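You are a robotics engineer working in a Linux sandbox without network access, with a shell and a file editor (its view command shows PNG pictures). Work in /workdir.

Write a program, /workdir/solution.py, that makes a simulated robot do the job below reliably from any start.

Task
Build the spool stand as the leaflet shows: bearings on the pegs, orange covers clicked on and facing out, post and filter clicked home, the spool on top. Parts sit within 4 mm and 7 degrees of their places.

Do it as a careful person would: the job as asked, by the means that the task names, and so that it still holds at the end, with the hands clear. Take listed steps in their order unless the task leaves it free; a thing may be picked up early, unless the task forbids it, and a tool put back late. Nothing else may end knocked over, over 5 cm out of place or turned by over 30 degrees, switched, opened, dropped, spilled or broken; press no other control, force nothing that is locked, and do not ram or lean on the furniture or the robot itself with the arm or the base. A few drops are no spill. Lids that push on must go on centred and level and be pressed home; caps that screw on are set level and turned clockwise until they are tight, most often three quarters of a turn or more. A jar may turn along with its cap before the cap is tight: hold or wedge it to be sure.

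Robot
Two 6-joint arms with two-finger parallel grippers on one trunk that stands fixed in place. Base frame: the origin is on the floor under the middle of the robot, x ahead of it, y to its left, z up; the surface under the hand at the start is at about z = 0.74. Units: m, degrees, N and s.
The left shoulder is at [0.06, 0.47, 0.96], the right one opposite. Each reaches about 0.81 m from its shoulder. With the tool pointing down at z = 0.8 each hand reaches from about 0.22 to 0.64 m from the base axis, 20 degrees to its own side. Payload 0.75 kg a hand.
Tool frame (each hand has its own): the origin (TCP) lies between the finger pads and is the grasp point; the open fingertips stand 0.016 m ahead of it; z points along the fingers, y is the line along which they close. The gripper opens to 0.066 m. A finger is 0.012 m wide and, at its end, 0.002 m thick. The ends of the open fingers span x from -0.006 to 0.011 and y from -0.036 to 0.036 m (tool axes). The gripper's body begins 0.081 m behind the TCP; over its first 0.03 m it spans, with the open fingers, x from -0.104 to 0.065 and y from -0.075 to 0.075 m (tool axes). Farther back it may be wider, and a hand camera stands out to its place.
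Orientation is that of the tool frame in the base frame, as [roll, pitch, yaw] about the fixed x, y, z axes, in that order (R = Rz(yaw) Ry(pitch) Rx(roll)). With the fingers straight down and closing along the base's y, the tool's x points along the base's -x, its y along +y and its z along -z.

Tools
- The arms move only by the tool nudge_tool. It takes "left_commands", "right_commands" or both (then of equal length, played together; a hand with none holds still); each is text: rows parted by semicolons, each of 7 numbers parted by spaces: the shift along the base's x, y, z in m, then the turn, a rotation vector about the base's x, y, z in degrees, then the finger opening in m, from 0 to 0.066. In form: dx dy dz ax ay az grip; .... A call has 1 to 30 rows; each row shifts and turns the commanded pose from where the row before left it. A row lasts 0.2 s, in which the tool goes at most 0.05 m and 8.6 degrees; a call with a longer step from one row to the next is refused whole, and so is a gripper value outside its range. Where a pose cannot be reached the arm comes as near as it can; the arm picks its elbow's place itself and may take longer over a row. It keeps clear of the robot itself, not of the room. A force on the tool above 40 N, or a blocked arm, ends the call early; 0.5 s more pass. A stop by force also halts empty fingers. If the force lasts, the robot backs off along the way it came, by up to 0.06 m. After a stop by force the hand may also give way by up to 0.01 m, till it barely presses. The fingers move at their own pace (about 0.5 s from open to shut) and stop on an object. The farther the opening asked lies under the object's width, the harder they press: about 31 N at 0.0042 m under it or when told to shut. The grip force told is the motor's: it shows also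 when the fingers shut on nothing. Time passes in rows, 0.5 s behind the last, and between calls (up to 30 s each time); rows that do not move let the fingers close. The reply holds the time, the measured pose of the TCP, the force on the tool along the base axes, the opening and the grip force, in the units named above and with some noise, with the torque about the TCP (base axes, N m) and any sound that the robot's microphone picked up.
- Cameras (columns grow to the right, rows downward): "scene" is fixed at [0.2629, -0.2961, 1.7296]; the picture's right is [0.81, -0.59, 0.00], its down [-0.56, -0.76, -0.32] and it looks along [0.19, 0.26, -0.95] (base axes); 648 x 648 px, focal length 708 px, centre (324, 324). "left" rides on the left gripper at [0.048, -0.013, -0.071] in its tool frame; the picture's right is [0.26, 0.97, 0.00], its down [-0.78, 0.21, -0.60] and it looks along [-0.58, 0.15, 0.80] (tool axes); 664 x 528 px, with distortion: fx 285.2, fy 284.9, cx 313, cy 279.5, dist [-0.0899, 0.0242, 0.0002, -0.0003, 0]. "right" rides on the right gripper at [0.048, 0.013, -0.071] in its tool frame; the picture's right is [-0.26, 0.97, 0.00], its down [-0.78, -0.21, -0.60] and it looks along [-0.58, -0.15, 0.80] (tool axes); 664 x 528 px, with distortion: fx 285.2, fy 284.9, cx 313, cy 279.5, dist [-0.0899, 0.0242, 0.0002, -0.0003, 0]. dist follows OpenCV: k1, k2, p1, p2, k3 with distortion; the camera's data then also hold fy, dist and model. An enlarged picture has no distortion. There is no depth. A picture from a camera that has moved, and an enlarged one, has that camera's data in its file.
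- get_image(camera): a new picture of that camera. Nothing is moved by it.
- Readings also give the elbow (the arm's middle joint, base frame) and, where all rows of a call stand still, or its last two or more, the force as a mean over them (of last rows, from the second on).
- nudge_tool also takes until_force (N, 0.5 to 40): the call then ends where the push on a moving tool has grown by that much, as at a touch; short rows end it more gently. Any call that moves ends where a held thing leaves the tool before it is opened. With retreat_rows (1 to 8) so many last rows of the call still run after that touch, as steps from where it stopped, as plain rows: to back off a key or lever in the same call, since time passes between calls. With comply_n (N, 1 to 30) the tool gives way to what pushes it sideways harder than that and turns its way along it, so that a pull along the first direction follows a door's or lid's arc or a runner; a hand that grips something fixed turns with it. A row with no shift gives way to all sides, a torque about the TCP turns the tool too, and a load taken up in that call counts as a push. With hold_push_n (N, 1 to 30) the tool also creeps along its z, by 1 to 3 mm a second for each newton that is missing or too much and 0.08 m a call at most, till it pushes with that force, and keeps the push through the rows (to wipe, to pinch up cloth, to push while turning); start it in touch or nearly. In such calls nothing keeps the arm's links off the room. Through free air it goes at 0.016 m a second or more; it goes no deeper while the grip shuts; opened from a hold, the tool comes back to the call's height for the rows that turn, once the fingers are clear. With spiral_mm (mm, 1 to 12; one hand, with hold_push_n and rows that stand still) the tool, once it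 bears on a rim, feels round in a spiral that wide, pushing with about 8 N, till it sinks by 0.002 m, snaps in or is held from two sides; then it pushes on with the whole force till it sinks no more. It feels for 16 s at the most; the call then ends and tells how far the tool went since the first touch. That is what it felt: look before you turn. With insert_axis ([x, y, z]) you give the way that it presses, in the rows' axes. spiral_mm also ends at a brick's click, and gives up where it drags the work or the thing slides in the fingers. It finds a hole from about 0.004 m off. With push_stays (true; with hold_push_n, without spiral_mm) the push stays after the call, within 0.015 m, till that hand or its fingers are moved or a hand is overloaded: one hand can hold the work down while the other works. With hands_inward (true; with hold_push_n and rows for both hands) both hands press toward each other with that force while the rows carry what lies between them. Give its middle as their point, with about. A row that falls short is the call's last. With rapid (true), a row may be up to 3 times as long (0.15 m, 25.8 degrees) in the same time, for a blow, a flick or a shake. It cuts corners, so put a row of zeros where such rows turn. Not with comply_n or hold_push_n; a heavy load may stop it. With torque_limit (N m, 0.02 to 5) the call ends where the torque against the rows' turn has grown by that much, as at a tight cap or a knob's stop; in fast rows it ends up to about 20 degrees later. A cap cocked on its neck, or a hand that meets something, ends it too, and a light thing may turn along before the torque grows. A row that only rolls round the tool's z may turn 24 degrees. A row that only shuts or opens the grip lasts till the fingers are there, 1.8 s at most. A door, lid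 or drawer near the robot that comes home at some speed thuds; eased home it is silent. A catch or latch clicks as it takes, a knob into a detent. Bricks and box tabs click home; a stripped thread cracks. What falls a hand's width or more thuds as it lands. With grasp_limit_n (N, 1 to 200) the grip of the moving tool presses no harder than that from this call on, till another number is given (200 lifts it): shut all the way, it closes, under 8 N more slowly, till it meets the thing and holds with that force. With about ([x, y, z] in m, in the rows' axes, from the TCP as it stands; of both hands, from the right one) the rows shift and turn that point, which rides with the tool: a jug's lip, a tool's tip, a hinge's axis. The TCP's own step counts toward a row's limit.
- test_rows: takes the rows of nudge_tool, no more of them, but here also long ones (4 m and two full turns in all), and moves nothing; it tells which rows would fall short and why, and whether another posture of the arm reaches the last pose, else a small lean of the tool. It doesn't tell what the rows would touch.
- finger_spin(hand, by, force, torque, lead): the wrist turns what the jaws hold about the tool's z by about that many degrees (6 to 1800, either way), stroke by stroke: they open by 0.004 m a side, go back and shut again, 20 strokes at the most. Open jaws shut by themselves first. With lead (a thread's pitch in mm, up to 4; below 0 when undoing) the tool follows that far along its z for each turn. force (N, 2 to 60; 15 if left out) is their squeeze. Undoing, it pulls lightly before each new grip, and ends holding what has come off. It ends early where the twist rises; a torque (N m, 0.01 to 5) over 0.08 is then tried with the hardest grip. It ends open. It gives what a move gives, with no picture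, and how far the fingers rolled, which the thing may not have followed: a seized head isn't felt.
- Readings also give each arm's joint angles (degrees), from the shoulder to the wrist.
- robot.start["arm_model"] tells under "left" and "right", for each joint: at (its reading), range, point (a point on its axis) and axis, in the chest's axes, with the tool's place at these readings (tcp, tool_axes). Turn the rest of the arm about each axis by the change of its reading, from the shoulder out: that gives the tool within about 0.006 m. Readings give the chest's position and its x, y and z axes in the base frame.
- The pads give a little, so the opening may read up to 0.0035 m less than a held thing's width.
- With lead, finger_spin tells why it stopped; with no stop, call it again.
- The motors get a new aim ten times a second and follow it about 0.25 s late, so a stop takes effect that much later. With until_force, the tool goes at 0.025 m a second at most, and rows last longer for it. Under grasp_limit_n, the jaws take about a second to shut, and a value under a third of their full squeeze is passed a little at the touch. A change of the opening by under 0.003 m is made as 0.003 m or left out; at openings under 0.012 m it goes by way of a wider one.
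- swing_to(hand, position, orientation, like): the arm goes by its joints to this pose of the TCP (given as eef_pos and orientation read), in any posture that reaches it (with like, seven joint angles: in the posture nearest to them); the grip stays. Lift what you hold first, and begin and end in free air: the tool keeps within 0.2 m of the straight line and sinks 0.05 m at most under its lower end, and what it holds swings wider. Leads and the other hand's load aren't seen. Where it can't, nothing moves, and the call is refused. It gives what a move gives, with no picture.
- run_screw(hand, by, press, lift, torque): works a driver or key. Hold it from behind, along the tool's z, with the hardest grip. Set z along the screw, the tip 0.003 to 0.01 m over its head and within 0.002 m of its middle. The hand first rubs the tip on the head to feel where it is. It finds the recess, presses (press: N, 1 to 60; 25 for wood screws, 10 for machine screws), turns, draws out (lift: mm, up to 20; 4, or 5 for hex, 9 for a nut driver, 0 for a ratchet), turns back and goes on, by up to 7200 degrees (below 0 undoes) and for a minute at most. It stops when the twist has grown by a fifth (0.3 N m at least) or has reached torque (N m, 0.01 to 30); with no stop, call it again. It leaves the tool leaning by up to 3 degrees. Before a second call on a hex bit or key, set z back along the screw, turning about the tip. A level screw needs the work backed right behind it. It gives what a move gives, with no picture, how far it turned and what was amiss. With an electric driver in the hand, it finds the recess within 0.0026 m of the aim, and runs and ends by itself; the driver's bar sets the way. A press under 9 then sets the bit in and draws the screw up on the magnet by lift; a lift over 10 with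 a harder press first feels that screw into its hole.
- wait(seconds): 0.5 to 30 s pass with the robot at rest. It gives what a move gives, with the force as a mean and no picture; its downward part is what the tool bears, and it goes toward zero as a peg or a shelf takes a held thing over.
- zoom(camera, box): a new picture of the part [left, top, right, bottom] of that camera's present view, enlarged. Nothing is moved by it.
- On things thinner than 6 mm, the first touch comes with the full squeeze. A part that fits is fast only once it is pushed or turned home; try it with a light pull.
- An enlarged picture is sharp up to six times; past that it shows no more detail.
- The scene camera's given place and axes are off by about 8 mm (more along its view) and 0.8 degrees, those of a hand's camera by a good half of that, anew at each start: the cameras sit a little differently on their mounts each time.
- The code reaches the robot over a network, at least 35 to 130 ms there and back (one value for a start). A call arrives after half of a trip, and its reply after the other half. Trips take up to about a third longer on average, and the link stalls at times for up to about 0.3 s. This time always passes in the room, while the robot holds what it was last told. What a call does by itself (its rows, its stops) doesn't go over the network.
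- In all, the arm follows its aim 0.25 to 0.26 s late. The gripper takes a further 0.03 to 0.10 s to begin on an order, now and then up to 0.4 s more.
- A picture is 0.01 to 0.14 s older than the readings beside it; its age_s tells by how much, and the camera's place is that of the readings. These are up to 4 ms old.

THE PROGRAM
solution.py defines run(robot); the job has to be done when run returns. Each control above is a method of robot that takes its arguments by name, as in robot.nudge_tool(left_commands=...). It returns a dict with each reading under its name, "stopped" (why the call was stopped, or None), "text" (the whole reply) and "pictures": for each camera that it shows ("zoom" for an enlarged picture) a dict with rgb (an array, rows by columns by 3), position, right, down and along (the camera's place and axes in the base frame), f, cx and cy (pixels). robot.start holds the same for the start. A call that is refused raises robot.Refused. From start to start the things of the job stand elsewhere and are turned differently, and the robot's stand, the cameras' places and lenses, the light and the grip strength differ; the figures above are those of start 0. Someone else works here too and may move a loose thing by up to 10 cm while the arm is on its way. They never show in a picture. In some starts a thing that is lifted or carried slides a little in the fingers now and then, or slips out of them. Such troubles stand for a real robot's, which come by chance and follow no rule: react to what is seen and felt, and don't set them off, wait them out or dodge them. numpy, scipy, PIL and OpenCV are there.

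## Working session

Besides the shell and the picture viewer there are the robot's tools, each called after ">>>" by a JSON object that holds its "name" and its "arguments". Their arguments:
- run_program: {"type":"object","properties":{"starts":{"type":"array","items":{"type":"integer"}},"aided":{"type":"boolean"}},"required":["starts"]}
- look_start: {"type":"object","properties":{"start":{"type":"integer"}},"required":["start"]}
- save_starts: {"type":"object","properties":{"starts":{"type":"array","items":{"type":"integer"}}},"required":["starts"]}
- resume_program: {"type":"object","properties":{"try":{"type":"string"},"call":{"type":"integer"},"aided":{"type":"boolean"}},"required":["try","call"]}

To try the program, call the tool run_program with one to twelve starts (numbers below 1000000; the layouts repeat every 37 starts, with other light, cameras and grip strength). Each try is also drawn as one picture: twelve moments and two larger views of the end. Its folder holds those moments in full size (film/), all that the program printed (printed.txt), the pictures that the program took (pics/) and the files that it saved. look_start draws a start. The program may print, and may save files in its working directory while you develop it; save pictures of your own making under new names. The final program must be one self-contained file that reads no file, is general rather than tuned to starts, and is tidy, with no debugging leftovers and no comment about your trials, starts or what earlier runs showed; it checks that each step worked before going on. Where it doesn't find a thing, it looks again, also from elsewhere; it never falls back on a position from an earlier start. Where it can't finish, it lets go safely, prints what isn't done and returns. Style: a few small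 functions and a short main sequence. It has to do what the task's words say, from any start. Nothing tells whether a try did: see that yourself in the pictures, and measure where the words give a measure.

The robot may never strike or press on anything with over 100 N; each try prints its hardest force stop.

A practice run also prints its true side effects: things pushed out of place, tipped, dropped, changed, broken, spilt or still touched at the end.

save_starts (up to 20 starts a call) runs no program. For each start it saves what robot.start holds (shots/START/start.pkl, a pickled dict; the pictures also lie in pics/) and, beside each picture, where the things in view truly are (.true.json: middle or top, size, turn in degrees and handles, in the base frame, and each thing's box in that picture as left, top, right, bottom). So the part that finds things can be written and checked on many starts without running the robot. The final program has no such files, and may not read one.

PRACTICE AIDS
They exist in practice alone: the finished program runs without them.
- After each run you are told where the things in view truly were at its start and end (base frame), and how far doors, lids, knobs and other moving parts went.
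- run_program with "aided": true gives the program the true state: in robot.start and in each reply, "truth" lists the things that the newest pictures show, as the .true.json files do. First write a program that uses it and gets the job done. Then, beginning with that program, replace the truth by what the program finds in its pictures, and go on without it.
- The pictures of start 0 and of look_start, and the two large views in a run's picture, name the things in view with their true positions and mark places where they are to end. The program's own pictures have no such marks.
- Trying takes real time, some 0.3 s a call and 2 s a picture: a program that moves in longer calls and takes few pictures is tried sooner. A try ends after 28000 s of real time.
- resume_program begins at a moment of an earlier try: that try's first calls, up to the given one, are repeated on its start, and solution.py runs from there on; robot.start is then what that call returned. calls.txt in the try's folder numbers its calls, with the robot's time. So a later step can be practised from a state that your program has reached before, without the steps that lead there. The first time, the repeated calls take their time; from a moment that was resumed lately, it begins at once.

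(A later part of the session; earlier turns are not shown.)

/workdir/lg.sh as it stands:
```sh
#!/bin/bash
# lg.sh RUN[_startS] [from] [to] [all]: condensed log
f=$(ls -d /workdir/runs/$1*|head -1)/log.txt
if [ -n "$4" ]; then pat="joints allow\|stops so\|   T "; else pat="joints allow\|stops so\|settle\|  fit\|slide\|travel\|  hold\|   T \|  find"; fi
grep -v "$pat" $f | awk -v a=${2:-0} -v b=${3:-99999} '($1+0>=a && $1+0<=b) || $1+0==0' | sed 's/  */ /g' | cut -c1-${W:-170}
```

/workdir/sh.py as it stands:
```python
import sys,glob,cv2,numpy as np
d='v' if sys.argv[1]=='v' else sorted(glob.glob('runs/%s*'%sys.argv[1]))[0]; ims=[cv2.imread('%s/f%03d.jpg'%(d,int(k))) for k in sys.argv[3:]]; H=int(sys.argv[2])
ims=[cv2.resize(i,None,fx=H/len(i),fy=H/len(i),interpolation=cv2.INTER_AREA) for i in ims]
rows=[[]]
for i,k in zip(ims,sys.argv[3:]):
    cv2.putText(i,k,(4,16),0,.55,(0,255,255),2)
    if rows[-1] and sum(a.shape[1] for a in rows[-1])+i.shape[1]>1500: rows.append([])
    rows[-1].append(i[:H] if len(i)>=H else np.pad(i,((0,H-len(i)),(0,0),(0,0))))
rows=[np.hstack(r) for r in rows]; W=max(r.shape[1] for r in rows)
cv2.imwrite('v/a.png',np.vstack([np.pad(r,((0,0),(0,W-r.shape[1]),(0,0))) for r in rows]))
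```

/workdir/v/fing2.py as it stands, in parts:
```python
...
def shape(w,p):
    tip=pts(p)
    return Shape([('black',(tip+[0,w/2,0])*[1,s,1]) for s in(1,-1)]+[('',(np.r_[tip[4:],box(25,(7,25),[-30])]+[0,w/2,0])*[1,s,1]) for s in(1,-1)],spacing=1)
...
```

View /workdir/v/a.png

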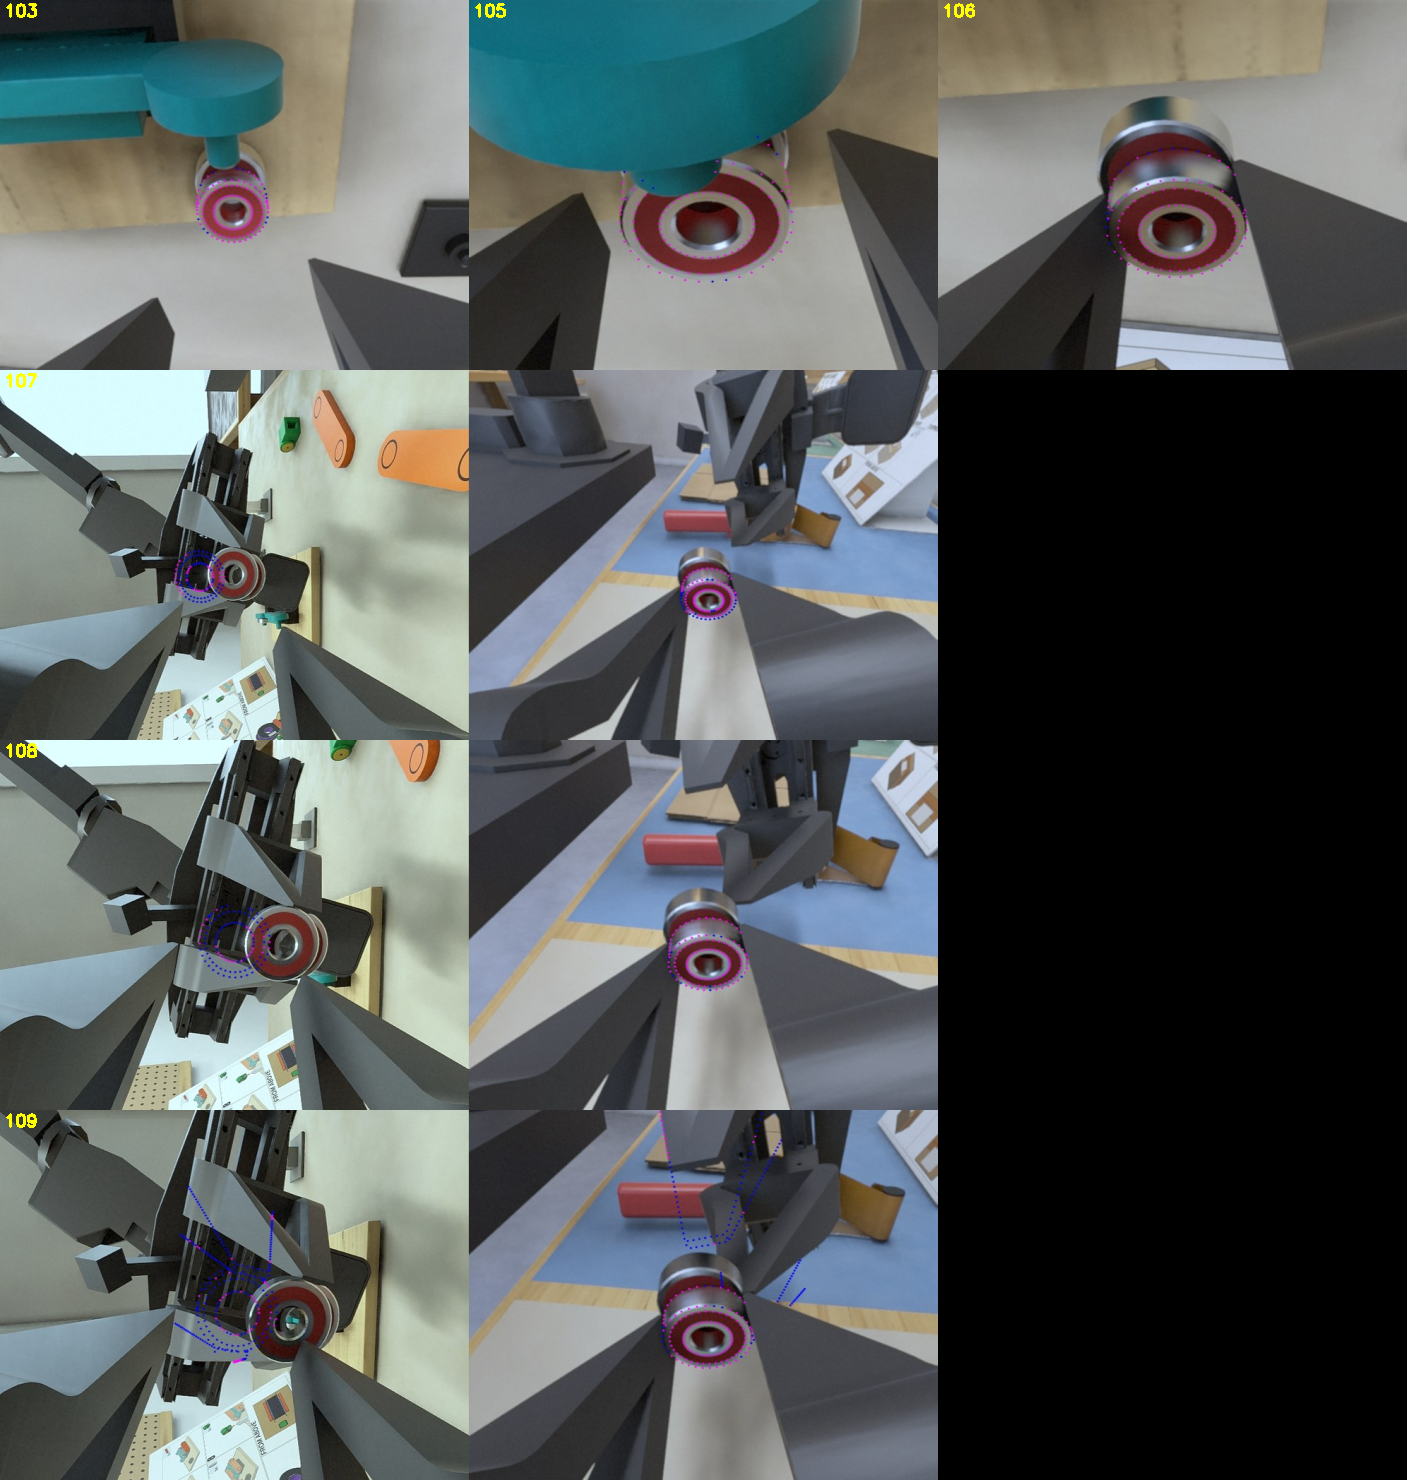

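```bash
cd /workdir && cat v/ins.py; python3 v/ins.py bearing 029 035
```

```text
import sys,glob,re,numpy as np
for d in sorted(sum([glob.glob('/workdir/runs/%s*'%r) for r in sys.argv[2:]],[])):
    s=[]
    for l in open(d+'/log.txt'):
        if 'MISS' in l:
            v=np.array(l.split('[')[1].split(']')[0].split(),float); s.append('%.1f(%.1f/%.0f)'%(v[2],np.hypot(*v[:2]),np.hypot(*v[3:5])))
        elif ' grip ' in l and s: s.append('g%.0f'%float(l.split()[5]))
        elif 'TROUBLE' in l: s.append('T')
        elif 'DONE' in l:
            if l.split()[4]==sys.argv[1]:
                s=' '.join(s); print(d[-7:],l.split()[3],len(re.findall(r'\(',s)),'T' if 'T' in s else '',s[-125:])
            s=[]
_start0 2 7  19.6(0.2/1) 16.6(0.8/0) 15.9(0.6/0) 13.1(0.2/1) 12.1(0.3/1) 11.9(0.1/4) g31 12.0(0.1/5) g20 g34 g15 g29 g13 g27
_start0 3 8  18.7(0.1/0) 16.5(0.7/0) 15.2(0.2/0) 14.2(0.6/1) 12.9(1.1/2) 12.1(0.3/4) 12.0(0.4/5) g30 12.2(0.4/7) g20 g34 g13 g27
_start0 5 10  ) 16.7(0.3/0) 16.3(0.3/0) 14.3(0.9/1) 12.7(1.2/2) 12.6(1.4/3) 12.1(1.1/4) 12.2(1.2/5) g30 11.9(0.8/5) g20 g34 g15 g29 g13 g27
_start0 6 10  ) 13.4(1.5/1) 13.1(4.1/7) 14.7(1.8/3) 13.9(0.4/1) 12.7(1.2/1) 12.2(0.7/2) 12.2(0.8/2) g30 12.1(0.7/2) g20 g34 g15 g29 g13 g27
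start13 2 8  19.3(2.3/4) 16.6(0.4/0) 13.5(1.7/0) 14.0(0.6/0) 13.2(0.4/0) 12.3(0.6/2) 12.1(0.8/4) g31 12.0(0.8/4) g20 g34 g16 g30 g13 g28
start13 3 8  20.0(3.0/4) 17.8(1.8/1) 14.7(0.3/0) 14.5(1.0/3) 13.7(1.4/6) 12.1(0.3/4) 12.1(0.3/5) g30 12.1(0.3/5) g20 g34 g16 g30 g13 g27
start13 5 7  19.9(2.1/2) 16.6(1.3/0) 14.5(0.7/0) 13.7(0.4/1) 12.2(0.4/3) 12.2(0.4/3) g31 12.2(0.4/3) g20 g33 g14 g28 g13 g27
start13 6 21  ) 10.4(2.6/9) 13.4(5.4/7) 16.4(0.4/0) 14.0(0.7/0) 12.8(0.6/1) 12.1(0.4/4) 11.8(0.6/6) g30 11.8(0.8/6) g20 g34 g16 g30 g13 g28
_start2 2 9  ) 15.7(1.1/1) 14.8(1.9/1) 13.9(0.5/1) 13.0(1.2/1) 12.6(0.7/2) 12.1(0.4/1) 12.1(0.4/0) g30 12.2(0.4/1) g20 g34 g18 g32 g14 g27
_start2 3 7  18.0(1.1/4) 16.3(1.1/0) 14.6(0.4/0) 12.4(0.5/1) 12.2(0.7/4) 12.0(0.9/4) g31 12.1(0.7/5) g20 g34 g17 g31 g16 g29 g14 g28
_start2 5 10  .3/0) 14.5(0.6/0) 12.6(0.5/2) 13.4(1.8/3) 12.7(0.7/0) 12.3(0.4/1) 12.1(0.2/1) g30 12.1(0.1/1) g20 g34 g17 g31 g16 g30 g14 g28
_start2 6 10  .9/0) 14.0(1.4/0) 12.4(0.8/0) 12.3(0.4/0) 12.4(0.4/2) 12.3(0.4/2) 12.4(0.4/2) g30 12.3(0.4/2) g20 g34 g17 g31 g15 g29 g14 g28
_start5 2 6  17.3(3.3/3) 17.2(0.8/0) 14.4(0.2/1) 12.1(0.4/1) 12.1(0.4/2) g31 12.1(0.4/2) g20 g34 g16 g30 g14 g28 g13 g27
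_start5 3 19 T ) 13.8(0.5/1) 12.6(0.9/1) 12.5(1.1/3) 12.9(1.1/1) 12.8(1.1/1) 12.1(0.8/2) 12.1(0.8/2) g31 11.9(1.2/1) g20 g34 g15 g29 g14 g27
_start5 5 8  .8(3.0/1) 17.1(0.8/0) 15.0(0.4/0) 12.9(0.7/0) 12.0(0.4/1) 11.9(0.3/1) g31 12.1(0.4/1) g20 g34 g16 g30 g20 g34 g14 g28 g14 g27
_start9 2 6  21.0(0.5/1) 15.9(0.6/0) 12.8(0.6/1) 11.9(0.3/4) 11.8(0.4/5) g30 11.8(0.5/6) g20 g34 g17 g31 g15 g30 g13 g27
_start9 3 8  19.1(3.7/3) 17.7(0.7/1) 14.5(0.7/1) 12.7(0.4/1) 12.5(0.9/2) 12.3(0.6/2) 12.2(0.6/3) g31 12.2(0.6/3) g20 g34 g16 g30 g13 g27
_start9 5 7  22.2(4.5/4) 17.5(0.8/0) 14.7(0.6/1) 12.4(0.4/2) 12.2(0.7/4) 11.9(0.4/5) g30 12.0(0.6/5) g20 g34 g17 g31 g13 g27
_start9 6 9  ) 16.5(0.7/0) 13.7(0.3/1) 13.4(0.3/1) 12.3(0.8/2) 12.5(1.4/4) 11.8(1.0/6) 11.9(0.6/4) g30 11.9(0.6/4) g20 g34 g16 g30 g14 g27
_start1 2 7  22.8(3.8/0) 16.5(0.7/0) 14.8(1.1/0) 12.7(0.7/0) 12.1(0.3/1) 12.1(0.4/3) g31 12.1(0.4/4) g20 g34 g17 g31 g13 g27
_start1 3 8  .0/1) 16.6(0.6/0) 13.9(0.6/1) 13.0(1.6/1) 14.0(0.7/1) 12.1(0.4/3) 12.1(0.5/6) g31 12.1(0.6/7) g20 g34 g17 g31 g14 g28 g13 g27
_start1 5 7  19.3(1.6/5) 16.5(0.3/0) 15.0(1.1/0) 14.2(1.2/1) 12.2(0.8/3) 12.0(0.9/5) g31 11.9(0.9/5) g20 g34 g16 g30 g14 g28
_start1 6 6  19.6(2.1/3) 16.6(0.8/0) 13.6(0.4/1) 12.2(0.4/0) 11.9(0.5/4) g31 11.4(0.6/4) g19 g34 g13 g27
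start10 2 6  22.8(4.5/6) 16.3(0.4/1) 12.8(1.0/3) 11.8(0.9/6) 11.7(0.7/5) g30 11.7(0.6/5) g20 g34 g13 g27
start10 3 9  ) 15.3(0.4/1) 13.4(0.6/2) 12.7(1.7/6) 14.4(0.3/3) 13.8(0.3/3) 12.1(0.8/5) 12.0(0.9/7) g30 11.9(0.8/7) g20 g34 g17 g31 g13 g27
start10 5 7  21.5(1.1/3) 17.6(0.5/0) 15.8(0.1/1) 12.7(0.4/0) 11.9(0.1/3) 11.7(0.3/4) g30 11.7(0.4/5) g20 g34 g17 g31 g15 g29 g14 g28
start10 6 16  ) 13.0(0.4/1) 13.8(0.4/1) 13.8(2.8/6) 13.3(0.9/5) 15.2(1.0/2) 12.3(0.3/2) 12.3(0.3/4) g31 12.0(0.1/5) g20 g34 g16 g29 g13 g27
_start2 2 8  .4/4) 18.0(1.2/2) 15.6(0.2/0) 13.5(2.8/0) 12.6(0.7/2) 12.1(0.4/1) 12.1(0.4/0) g31 12.1(0.4/1) g20 g34 g19 g32 g16 g30 g14 g28
_start2 3 7  19.4(0.7/4) 16.5(0.5/0) 15.5(0.3/0) 13.4(0.5/0) 12.4(1.0/4) 12.1(0.4/4) g31 12.2(0.4/4) g20 g34 g17 g31 g15 g29 g13 g27
_start2 5 7  19.2(3.2/2) 17.1(0.5/1) 14.7(0.1/2) 13.8(0.5/2) 12.3(0.1/4) 12.2(0.2/4) g30 12.2(0.2/5) g20 g34 g17 g31 g16 g30 g14 g27
_start2 6 17  ) 14.1(0.2/0) 12.6(0.8/1) 12.3(0.5/2) 12.5(0.6/2) 13.7(0.7/0) 12.3(0.7/1) 12.2(0.7/1) g30 12.2(0.6/1) g20 g34 g16 g30 g13 g27
_start3 2 6  22.2(0.9/1) 16.2(0.6/1) 14.0(1.0/0) 12.4(0.4/1) 12.2(0.7/2) g31 12.1(0.8/2) g20 g34 g15 g29 g13 g27
_start3 3 5  16.7(1.0/1) 13.5(0.4/0) 12.0(0.2/0) 12.0(0.2/0) g30 12.1(0.2/1) g20 g34 g13 g28
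_start3 5 7  20.1(0.6/1) 17.9(0.3/0) 16.6(0.6/0) 13.3(0.9/1) 12.0(0.4/0) 11.9(0.1/2) g30 12.0(0.4/2) g20 g34 g13 g28
_start3 6 8  19.1(2.4/4) 16.8(0.7/1) 14.6(2.0/0) 13.7(0.6/1) 12.9(0.8/1) 12.0(0.5/3) 12.0(0.6/3) g31 12.1(0.6/3) g20 g33 g16 g30 g13 g27
_start4 2 6  19.5(1.5/1) 15.7(0.5/0) 13.7(0.7/0) 12.1(0.1/0) 11.9(0.1/2) g31 12.1(0.1/2) g20 g34 g17 g31 g14 g28 g13 g27
_start4 3 7  18.9(3.4/1) 16.0(0.6/0) 15.1(0.6/0) 13.2(0.8/2) 12.1(0.2/2) 12.1(0.2/2) g30 12.2(0.2/2) g20 g34 g13 g27
_start4 5 6  18.9(2.1/1) 15.6(0.5/0) 13.7(0.4/0) 12.1(0.4/1) 11.9(0.3/2) g31 12.1(0.5/2) g20 g34 g16 g30 g14 g28
_start4 6 6  19.7(0.9/4) 15.9(0.9/0) 13.8(1.1/1) 12.0(0.3/1) 11.8(0.4/1) g31 11.8(0.7/1) g20 g34 g16 g30 g15 g29 g14 g28
_start6 2 5  18.6(2.5/5) 15.0(0.5/0) 12.1(0.4/2) 12.1(0.5/2) g30 12.1(0.5/2) g20 g34 g17 g30 g14 g28 g13 g27Traceback (most recent call last):
  File "/workdir/v/ins.py", line 7, in <module>
    elif ' grip ' in l and s: s.append('g%.0f'%float(l.split()[5]))
                                               ~~~~~^^^^^^^^^^^^^^
ValueError: could not convert string to float: 'on'
```

```bash
cd /workdir && python3 - <<'E'
import cv2,numpy as np
ims=[]
for k in (80,81,100,101):
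    im=cv2.imread('runs/035_start6/f%03d.jpg'%k); print(im.shape)
    h,w=im.shape[:2]
    a=im[int(.45*h):int(.85*h),int(.24*w):int(.42*w)]; b=im[int(.3*h):int(.7*h),int(.64*w):int(.78*w)]
    ims.append(cv2.resize(np.hstack([a,b]),(760,380),interpolation=cv2.INTER_CUBIC))
cv2.imwrite('v/a.png',np.vstack([np.hstack(ims[:2]),np.hstack(ims[2:])]))
E
W=200 ./lg.sh 035_start6 555 745 | grep -v "travel"
```

```text
(524, 1328, 3)
 572 305 offsets [-1.3 -0.1 -0.2 1.5 -0.2 -2.2] [ 0.8 0. -0.4 -2.8 -1.9 -2.9]
 572 317 SURVEY base[ 520. -271. 759.] choc[ 522. -482. 750.] spoo[ 525. -482. 816.] leaf[ 792. -217. 872.] rack[549. -18. 746.] cove[350. -45. 744.] cove[ 309. -203. 744.] filt[ 296. -326. 750.] bear
 572 323 route bearing 6.8 -1 at [ 3.4 -0. 15.6] z [-0.5 0. -0.9] y [-0. -1. 0.] w 22 tw 0 => at [ 3.5 13. 2.6] z [-0.2 -0.9 0.3] y [ 1. -0.3 0. ] w 22 tw 0
 583 324 grip left 0 20.7 F [ 4.5 -5.4 0.5]
 586 326 route bearing 5.0 -1 at [ 4.3 0. 16.4] z [-0.5 0. -0.9] y [-0. -1. -0.] w 22 tw 0 => at [ 2.9 10.7 3.3] z [-0.2 -0.9 0.3] y [ 1. -0.3 0. ] w 22 tw 0
 605 328 grip right 0 20.7 F [-6. -5.5 -0.6]
 606 328 grip left 34 33.7 F [-0.5 0.8 -0.3]
 609 328 route bearing 1.7 1 at [ 3. 10.5 3.3] z [-0.3 -0.9 0.2] y [ 1. -0.3 0. ] w 22 tw 0 => None
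 616 331 MISS [ 0.8 -1.5 16.9 -2.5 0.3 -0.1] tilt 89 92
 624 332 MISS [ 0.5 0.5 14.6 -0.7 0.1 -0.4] tilt 91 92
 627 333 MISS [-0.4 -0. 12.6 0.2 -0.2 -0.5] tilt 92 92
 631 334 MISS [-0.6 -1.1 12.4 3.5 -0.6 -0.5] tilt 93 90
 635 335 MISS [-0.2 -0.6 11.7 4.9 -1. -1.4] tilt 93 88
 639 336 MISS [-0.1 -0.5 11.4 5.5 -1. -1.7] tilt 92 86
 641 337 grip right 30 30.0 F [ 2.1 0.1 -3.8]
 644 338 MISS [-0.2 -0.6 11.8 4.4 -0.8 -1.7] tilt 97 92
 654 339 grip right 0 20.0 F [ 7.9 4.9 -0.2]
 655 339 grip right 34.0 33.7 F [ 4.2 2.8 -2.2]
 661 339 grip right 0 15.9 F [-0.8 -0.5 -0.7]
 662 339 grip right 29.9 30.0 F [ 0.3 0.2 -1.2]
 669 340 grip right 0 13.3 F [-1.9 -0.8 -1.2]
 670 340 grip right 27.299999999999997 27.4 F [ 4.8 2.6 -0.9]
 672 340 DONE 3 bearing
 672 344 route cover 6.1 -1 at [-35.4 0. 21.4] z [ 0.3 -0. -1. ] y [0. 1. 0.] w 28 tw 0 => at [ 3.6 -22. 4.5] z [0. 1. 0.] y [0. 0. 1.] w 9 tw 0
 683 345 grip left 0 27.0 F [-4.8 7.9 0.7]
 686 345 route cover 4.4 -1 at [-35.6 -0.1 21.9] z [ 0.3 0. -1. ] y [-0. 1. 0.] w 28 tw 0 => at [ 3.6 22. 4.5] z [-0. -1. 0.] y [ 0. 0. -1.] w 9 tw 0
 707 347 grip right 0 7.8 F [ 0.6 0.7 -0.2]
 708 347 grip left 40 40.0 F [-2. 1.9 -1.1]
 712 347 route cover 0.7 1 at [ 3.2 23. 4.5] z [ 0. -1. -0.] y [-0. 0. -1.] w 9 tw 0 => None
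 720 350 MISS [ 0.2 0.4 11.9 -1.1 -0.1 0.3] tilt 91 92
 723 351 MISS [ 0.8 0.4 8.9 -0.4 -0.1 0.1] tilt 92 92
 727 352 MISS [-0.7 0.6 6. 0.3 -0.3 -0.3] tilt 93 92
 731 353 MISS [-0.2 0.7 3.8 1.3 0. -0.3] tilt 93 92
 735 354 MISS [ 0.1 -0.4 2.1 -0.2 0.1 0. ] tilt 93 93
 738 355 MISS [-0.1 -0.3 1.4 0.4 -0.1 -0.1] tilt 92 92
 740 355 grip right 22 21.8 F [-7. -4.1 -0.1]
 743 356 TROUBLE the cover is not where it should be < gauge < g
 744 356 grip left 66 65.9 F [-7.1 6.7 3.3]
 745 356 grip left 66 65.9 F [-7.6 6.2 4.6]Traceback (most recent call last):
  File "<stdin>", line 7, in <module>
    return _nx.concatenate(arrs, 1, dtype=dtype, casting=casting)
           ~~~~~~~~~~~~~~~^^^^^^^^^^^^^^^^^^^^^^^^^^^^^^^^^^^^^^^
ValueError: all the input array dimensions except for the concatenation axis must match exactly, but along dimension 0, the array at index 0 has size 210 and the array at index 1 has size 209
```

View /workdir/v/a.png

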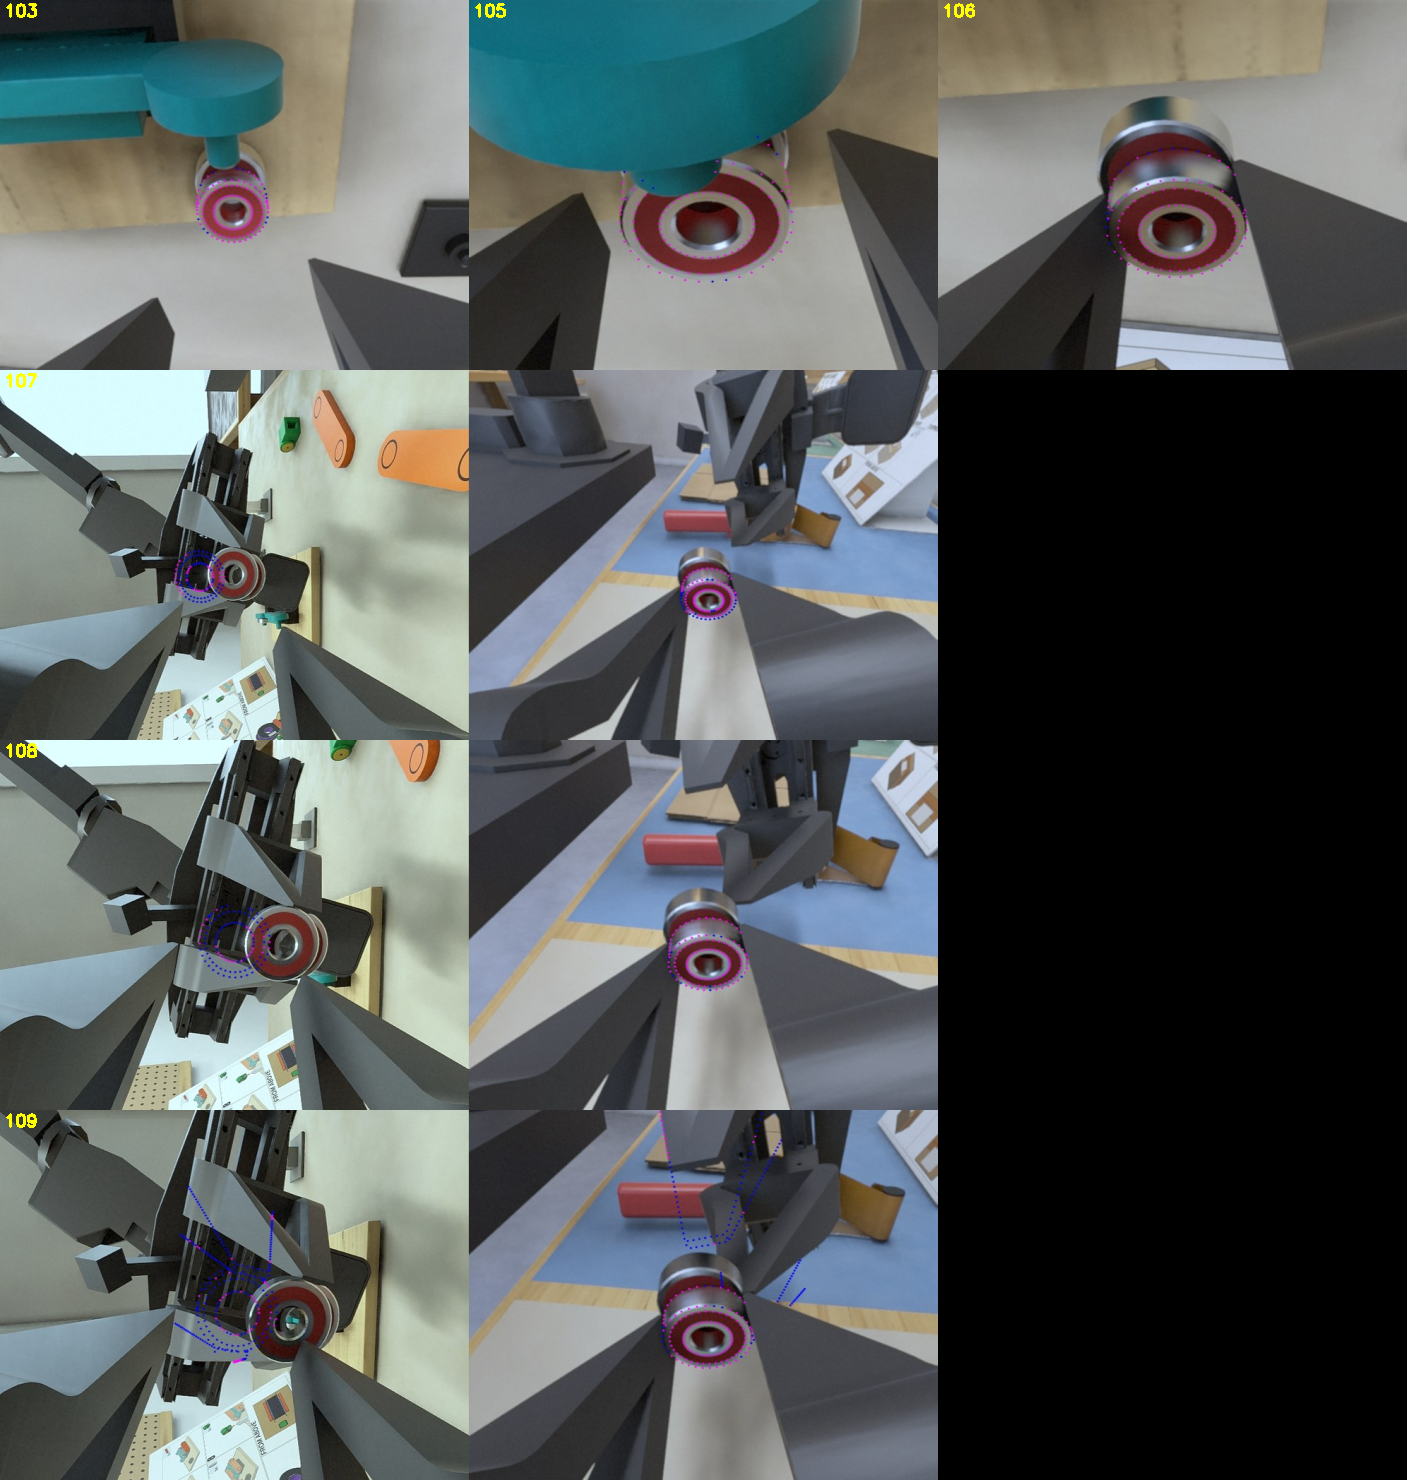

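```bash
cd /workdir && python3 - <<'E'
import cv2,numpy as np
ims=[]
for k in (80,81,100,101):
    im=cv2.imread('runs/035_start6/f%03d.jpg'%k)
    h,w=im.shape[:2]
    a=im[236:446,int(.24*w):int(.42*w)]; b=im[157:367,int(.64*w):int(.78*w)]
    ims.append(cv2.resize(np.hstack([a,b]),(760,380),interpolation=cv2.INTER_CUBIC))
cv2.imwrite('v/b.png',np.vstack([np.hstack(ims[:2]),np.hstack(ims[2:])]))
E
W=260 ./lg.sh 035_start6 712 745 all; W=260 ./lg.sh 035_start6 627 645 all
```

```text
 712 347 fit f138 cov 0.89
 712 347 hold right at [ 3.2 23. 4.5] z [ 0. -1. -0.] y [-0. 0. -1.] w 9 tw 0
 712 347 route cover 0.7 1 at [ 3.2 23. 4.5] z [ 0. -1. -0.] y [-0. 0. -1.] w 9 tw 0 => None
 713 347 travel right [ 551.7 -236.8 859.6] miss [-0.8 -2.1 -1.5 0.2 0.2 0.1] q [ 25. 41. 67. -0. 68. -80.]
 714 348 fit f139 bas 0.95 fra 0.87 fra 0.75 bea 0.31 bea 0.33 cov 0.96 fra[ 0.1 0. 1.3 1.5 -0.1 0.7] cov[-0.5 0.1 2.4 -0.3 -1.3 -0.2]
 716 348 travel left [459.2 69.7 957.6] miss [ 0.2 -1.2 4.1 -0. -0.1 0.4] q [ 35. 33. 112. 147. 68. 17.]
 717 348 slide right [ 553.2 -236.3 814.1] miss [ 0.1 0.6 1. -0.1 -0.2 0.1] F [-15.7 -7.4 0.7]
 718 348 fit f140 bas 0.88 fra 0.67 fra 0.71 bea 0.55 bea 0.64 fra[-0.2 0.2 0.9 2.5 0.1 0. ] L[-1.3 -1.8 0.7 0.3 -0. -0.7]
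 720 350 fit f141 bas 0.90 fra 0.78 fra 0.71 bea 0.68 cov 0.97 bea 0.64 fin 0.92 fra[0.1 0.2 1.1 2.3 0.1 0. ]
 720 350 MISS [ 0.2 0.4 11.9 -1.1 -0.1 0.3] tilt 91 92
 721 350 slide right [ 549.8 -236.5 814.4] miss [ 0.6 0.7 0.2 0.2 -0.2 -0.1] F [-11.7 -5.9 1.6]
 721 350 settle right True miss [ 0.7 0.8 0.2 0.2 -0.2 -0.1] F [-11.7 -5.9 1.6]
 723 351 fit f142 bas 0.91 fra 0.80 fra 0.71 bea 0.71 cov 0.96 bea 0.64 fin 0.92 fra[ 0.1 0.3 1.1 2.4 0.1 -0. ]
 723 351 MISS [ 0.8 0.4 8.9 -0.4 -0.1 0.1] tilt 92 92
 725 351 settle right False miss [ 0.1 -0.6 0.6 -0.4 0.2 -0.2] F [-2.7 -1.4 -1.1]
 727 352 fit f143 bas 0.92 fra 0.82 fra 0.71 bea 0.68 cov 0.95 bea 0.66 fin 0.95 fra[ 0.1 0.3 1. 2.5 0.2 -0.1]
 727 352 MISS [-0.7 0.6 6. 0.3 -0.3 -0.3] tilt 93 92
 729 352 settle right False miss [-0. -0.3 0.9 -0.6 0.8 0. ] F [-6.6 -3.7 -2.2]
 731 353 fit f144 bas 0.92 fra 0.82 fra 0.69 bea 0.69 cov 0.91 bea 0.62 fin 0.92 fra[ 0.1 0.3 0.8 2.1 0.2 -0.1]
 731 353 MISS [-0.2 0.7 3.8 1.3 0. -0.3] tilt 93 92
 733 353 settle right False miss [ 1.3 0.6 -0.6 -0.1 0.5 0.1] F [6.9 2.9 0.6]
 735 354 fit f145 bas 0.91 fra 0.79 fra 0.71 bea 0.60 cov 0.87 bea 0.64 fin 0.93 fra[ 0.4 0.4 1.2 3.1 0.2 -0. ]
 735 354 MISS [ 0.1 -0.4 2.1 -0.2 0.1 0. ] tilt 93 93
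 736 354 settle right True miss [ 1.4 0.4 -0.3 -0.1 0.2 0. ] F [-6.4 -3.5 -3.1]
 738 355 fit f146 bas 0.92 fra 0.76 fra 0.69 bea 0.60 cov 0.94 bea 0.64 fin 0.92 fra[ 0.3 0.3 0.8 1.9 0.2 -0. ]
 738 355 MISS [-0.1 -0.3 1.4 0.4 -0.1 -0.1] tilt 92 92
 739 355 slide right [ 543.4 -238.4 814.5] miss [ 1.2 0.6 2. 0.2 -0.3 -0. ] F [7.4 2.5 0.7]
 740 355 grip right 22 21.8 F [-7. -4.1 -0.1]
 741 355 slide right [ 546.2 -236.5 861.6] miss [-0.2 -0.1 -2.7 -0.2 0.3 -0. ] F [ 0.9 -0.5 -6.6]
 743 356 fit f147 bas 0.76 fra 0.88 fra 0.73 bea 0.54 cov 0.13 bea 0.64 fin 0.72 fra[0.3 0.2 1.2 2.2 0.1 0. ] cov[ 0. 0. -2.1 0.1 0.6 0.1]
 743 356 TROUBLE the cover is not where it should be < gauge < g
 744 356 grip left 66 65.9 F [-7.1 6.7 3.3]
 745 356 grip left 66 65.9 F [-7.6 6.2 4.6]
 627 333 fit f122 bas 0.94 fra 0.72 fra 0.88 bea 0.12 bea 0.79 fin 0.67 fra[0.4 0.5 0.2 2.1 0.1 0.1] fra[-0.4 -0. 0.9 0.5 -0. -0.3]
 627 333 MISS [-0.4 -0. 12.6 0.2 -0.2 -0.5] tilt 92 92
 629 333 settle right False miss [ 1. -0.4 -0.3 -0.9 0.5 -0.3] F [-0.2 -0.2 0.4]
 631 334 fit f123 bas 0.82 fra 0.77 fra 0.89 bea 0.12 bea 0.77 fin 0.66 fra[ 0.5 0.5 -1. -0.4 0.5 0.1]
 631 334 MISS [-0.6 -1.1 12.4 3.5 -0.6 -0.5] tilt 93 90
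 633 334 settle right False miss [ 1.2 0.2 -0.2 -2.3 2.8 -1.1] F [-2.7 -2.9 -0.1]
 635 335 fit f124 bas 0.93 fra 0.72 fra 0.88 bea 0.06 bea 0.78 fin 0.70 fra[ 0.4 0.3 -1.5 -2. 0.5 0.1]
 635 335 MISS [-0.2 -0.6 11.7 4.9 -1. -1.4] tilt 93 88
 637 335 settle right False miss [ 0.8 0.1 1.4 -1.6 2.8 -0.7] F [ 4.5 3.4 -1. ]
 639 336 fit f125 bas 0.89 fra 0.71 fra 0.87 bea 0.26 bea 0.75 fin 0.61 fra[ 0. 0.6 -2.1 -3.9 0.2 1.1]
 639 336 MISS [-0.1 -0.5 11.4 5.5 -1. -1.7] tilt 92 86
 640 337 slide right [ 529.5 -198.2 802.2] miss [0. 0. 0. 0. 0. 0.] F [ 1.3 0.6 -0.1]
 641 337 grip right 30 30.0 F [ 2.1 0.1 -3.8]
 642 337 slide right [ 514.1 -190.6 843.8] miss [ 0.2 1.1 0.4 0.4 -0.1 -0.2] F [11.1 8.2 -5. ]
 644 338 fit f126 bas 0.95 fra 0.71 fra 0.75 bea 0.32 bea 0.73 fin 0.85 bas[-2.2 -3.2 -0. 0. -0. -0.1] fra[-0.1 0.2 1.2 2.5 -0.1 0.1] bea[-0.1 -0.2 0.3 -1. 0.2 0.1] R[ 1.5 -3.2 1.6 0.2 0.3 0.1] L[ 1.3 -0.7 -4.2 0. 0.7 0.1]
 644 338 MISS [-0.2 -0.6 11.8 4.4 -0.8 -1.7] tilt 97 92
 645 338 travel left [ 290. 400. 1040.] miss [ 1.4 -0.9 -2.4 0.1 -0.1 0.2] q [ 18. -24. 118. -1. 83. 18.]
```

View /workdir/v/b.png

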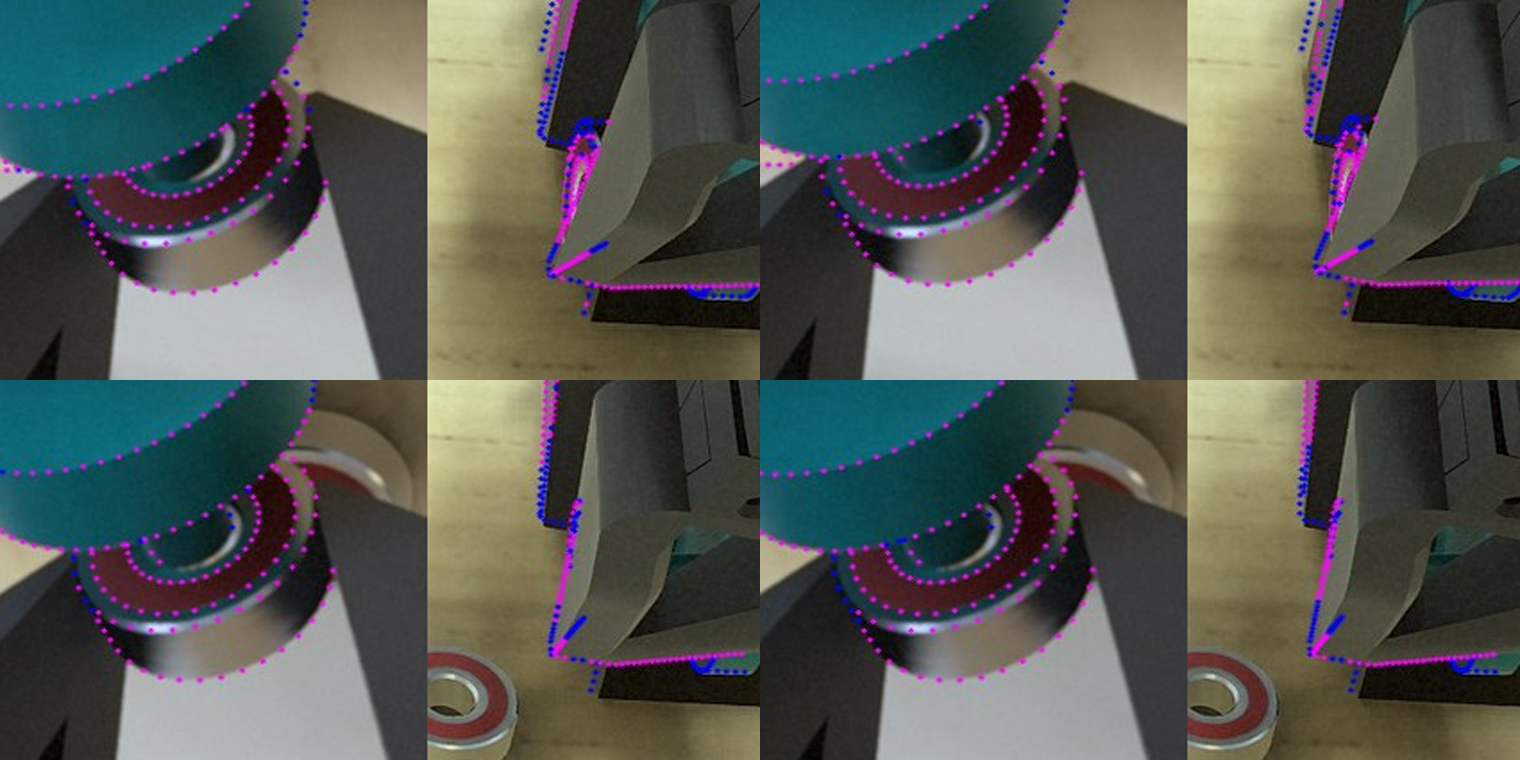

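```bash
cd /workdir && python3 sh.py 035_start6 490 145 146 147
```

```text
(no output)
```

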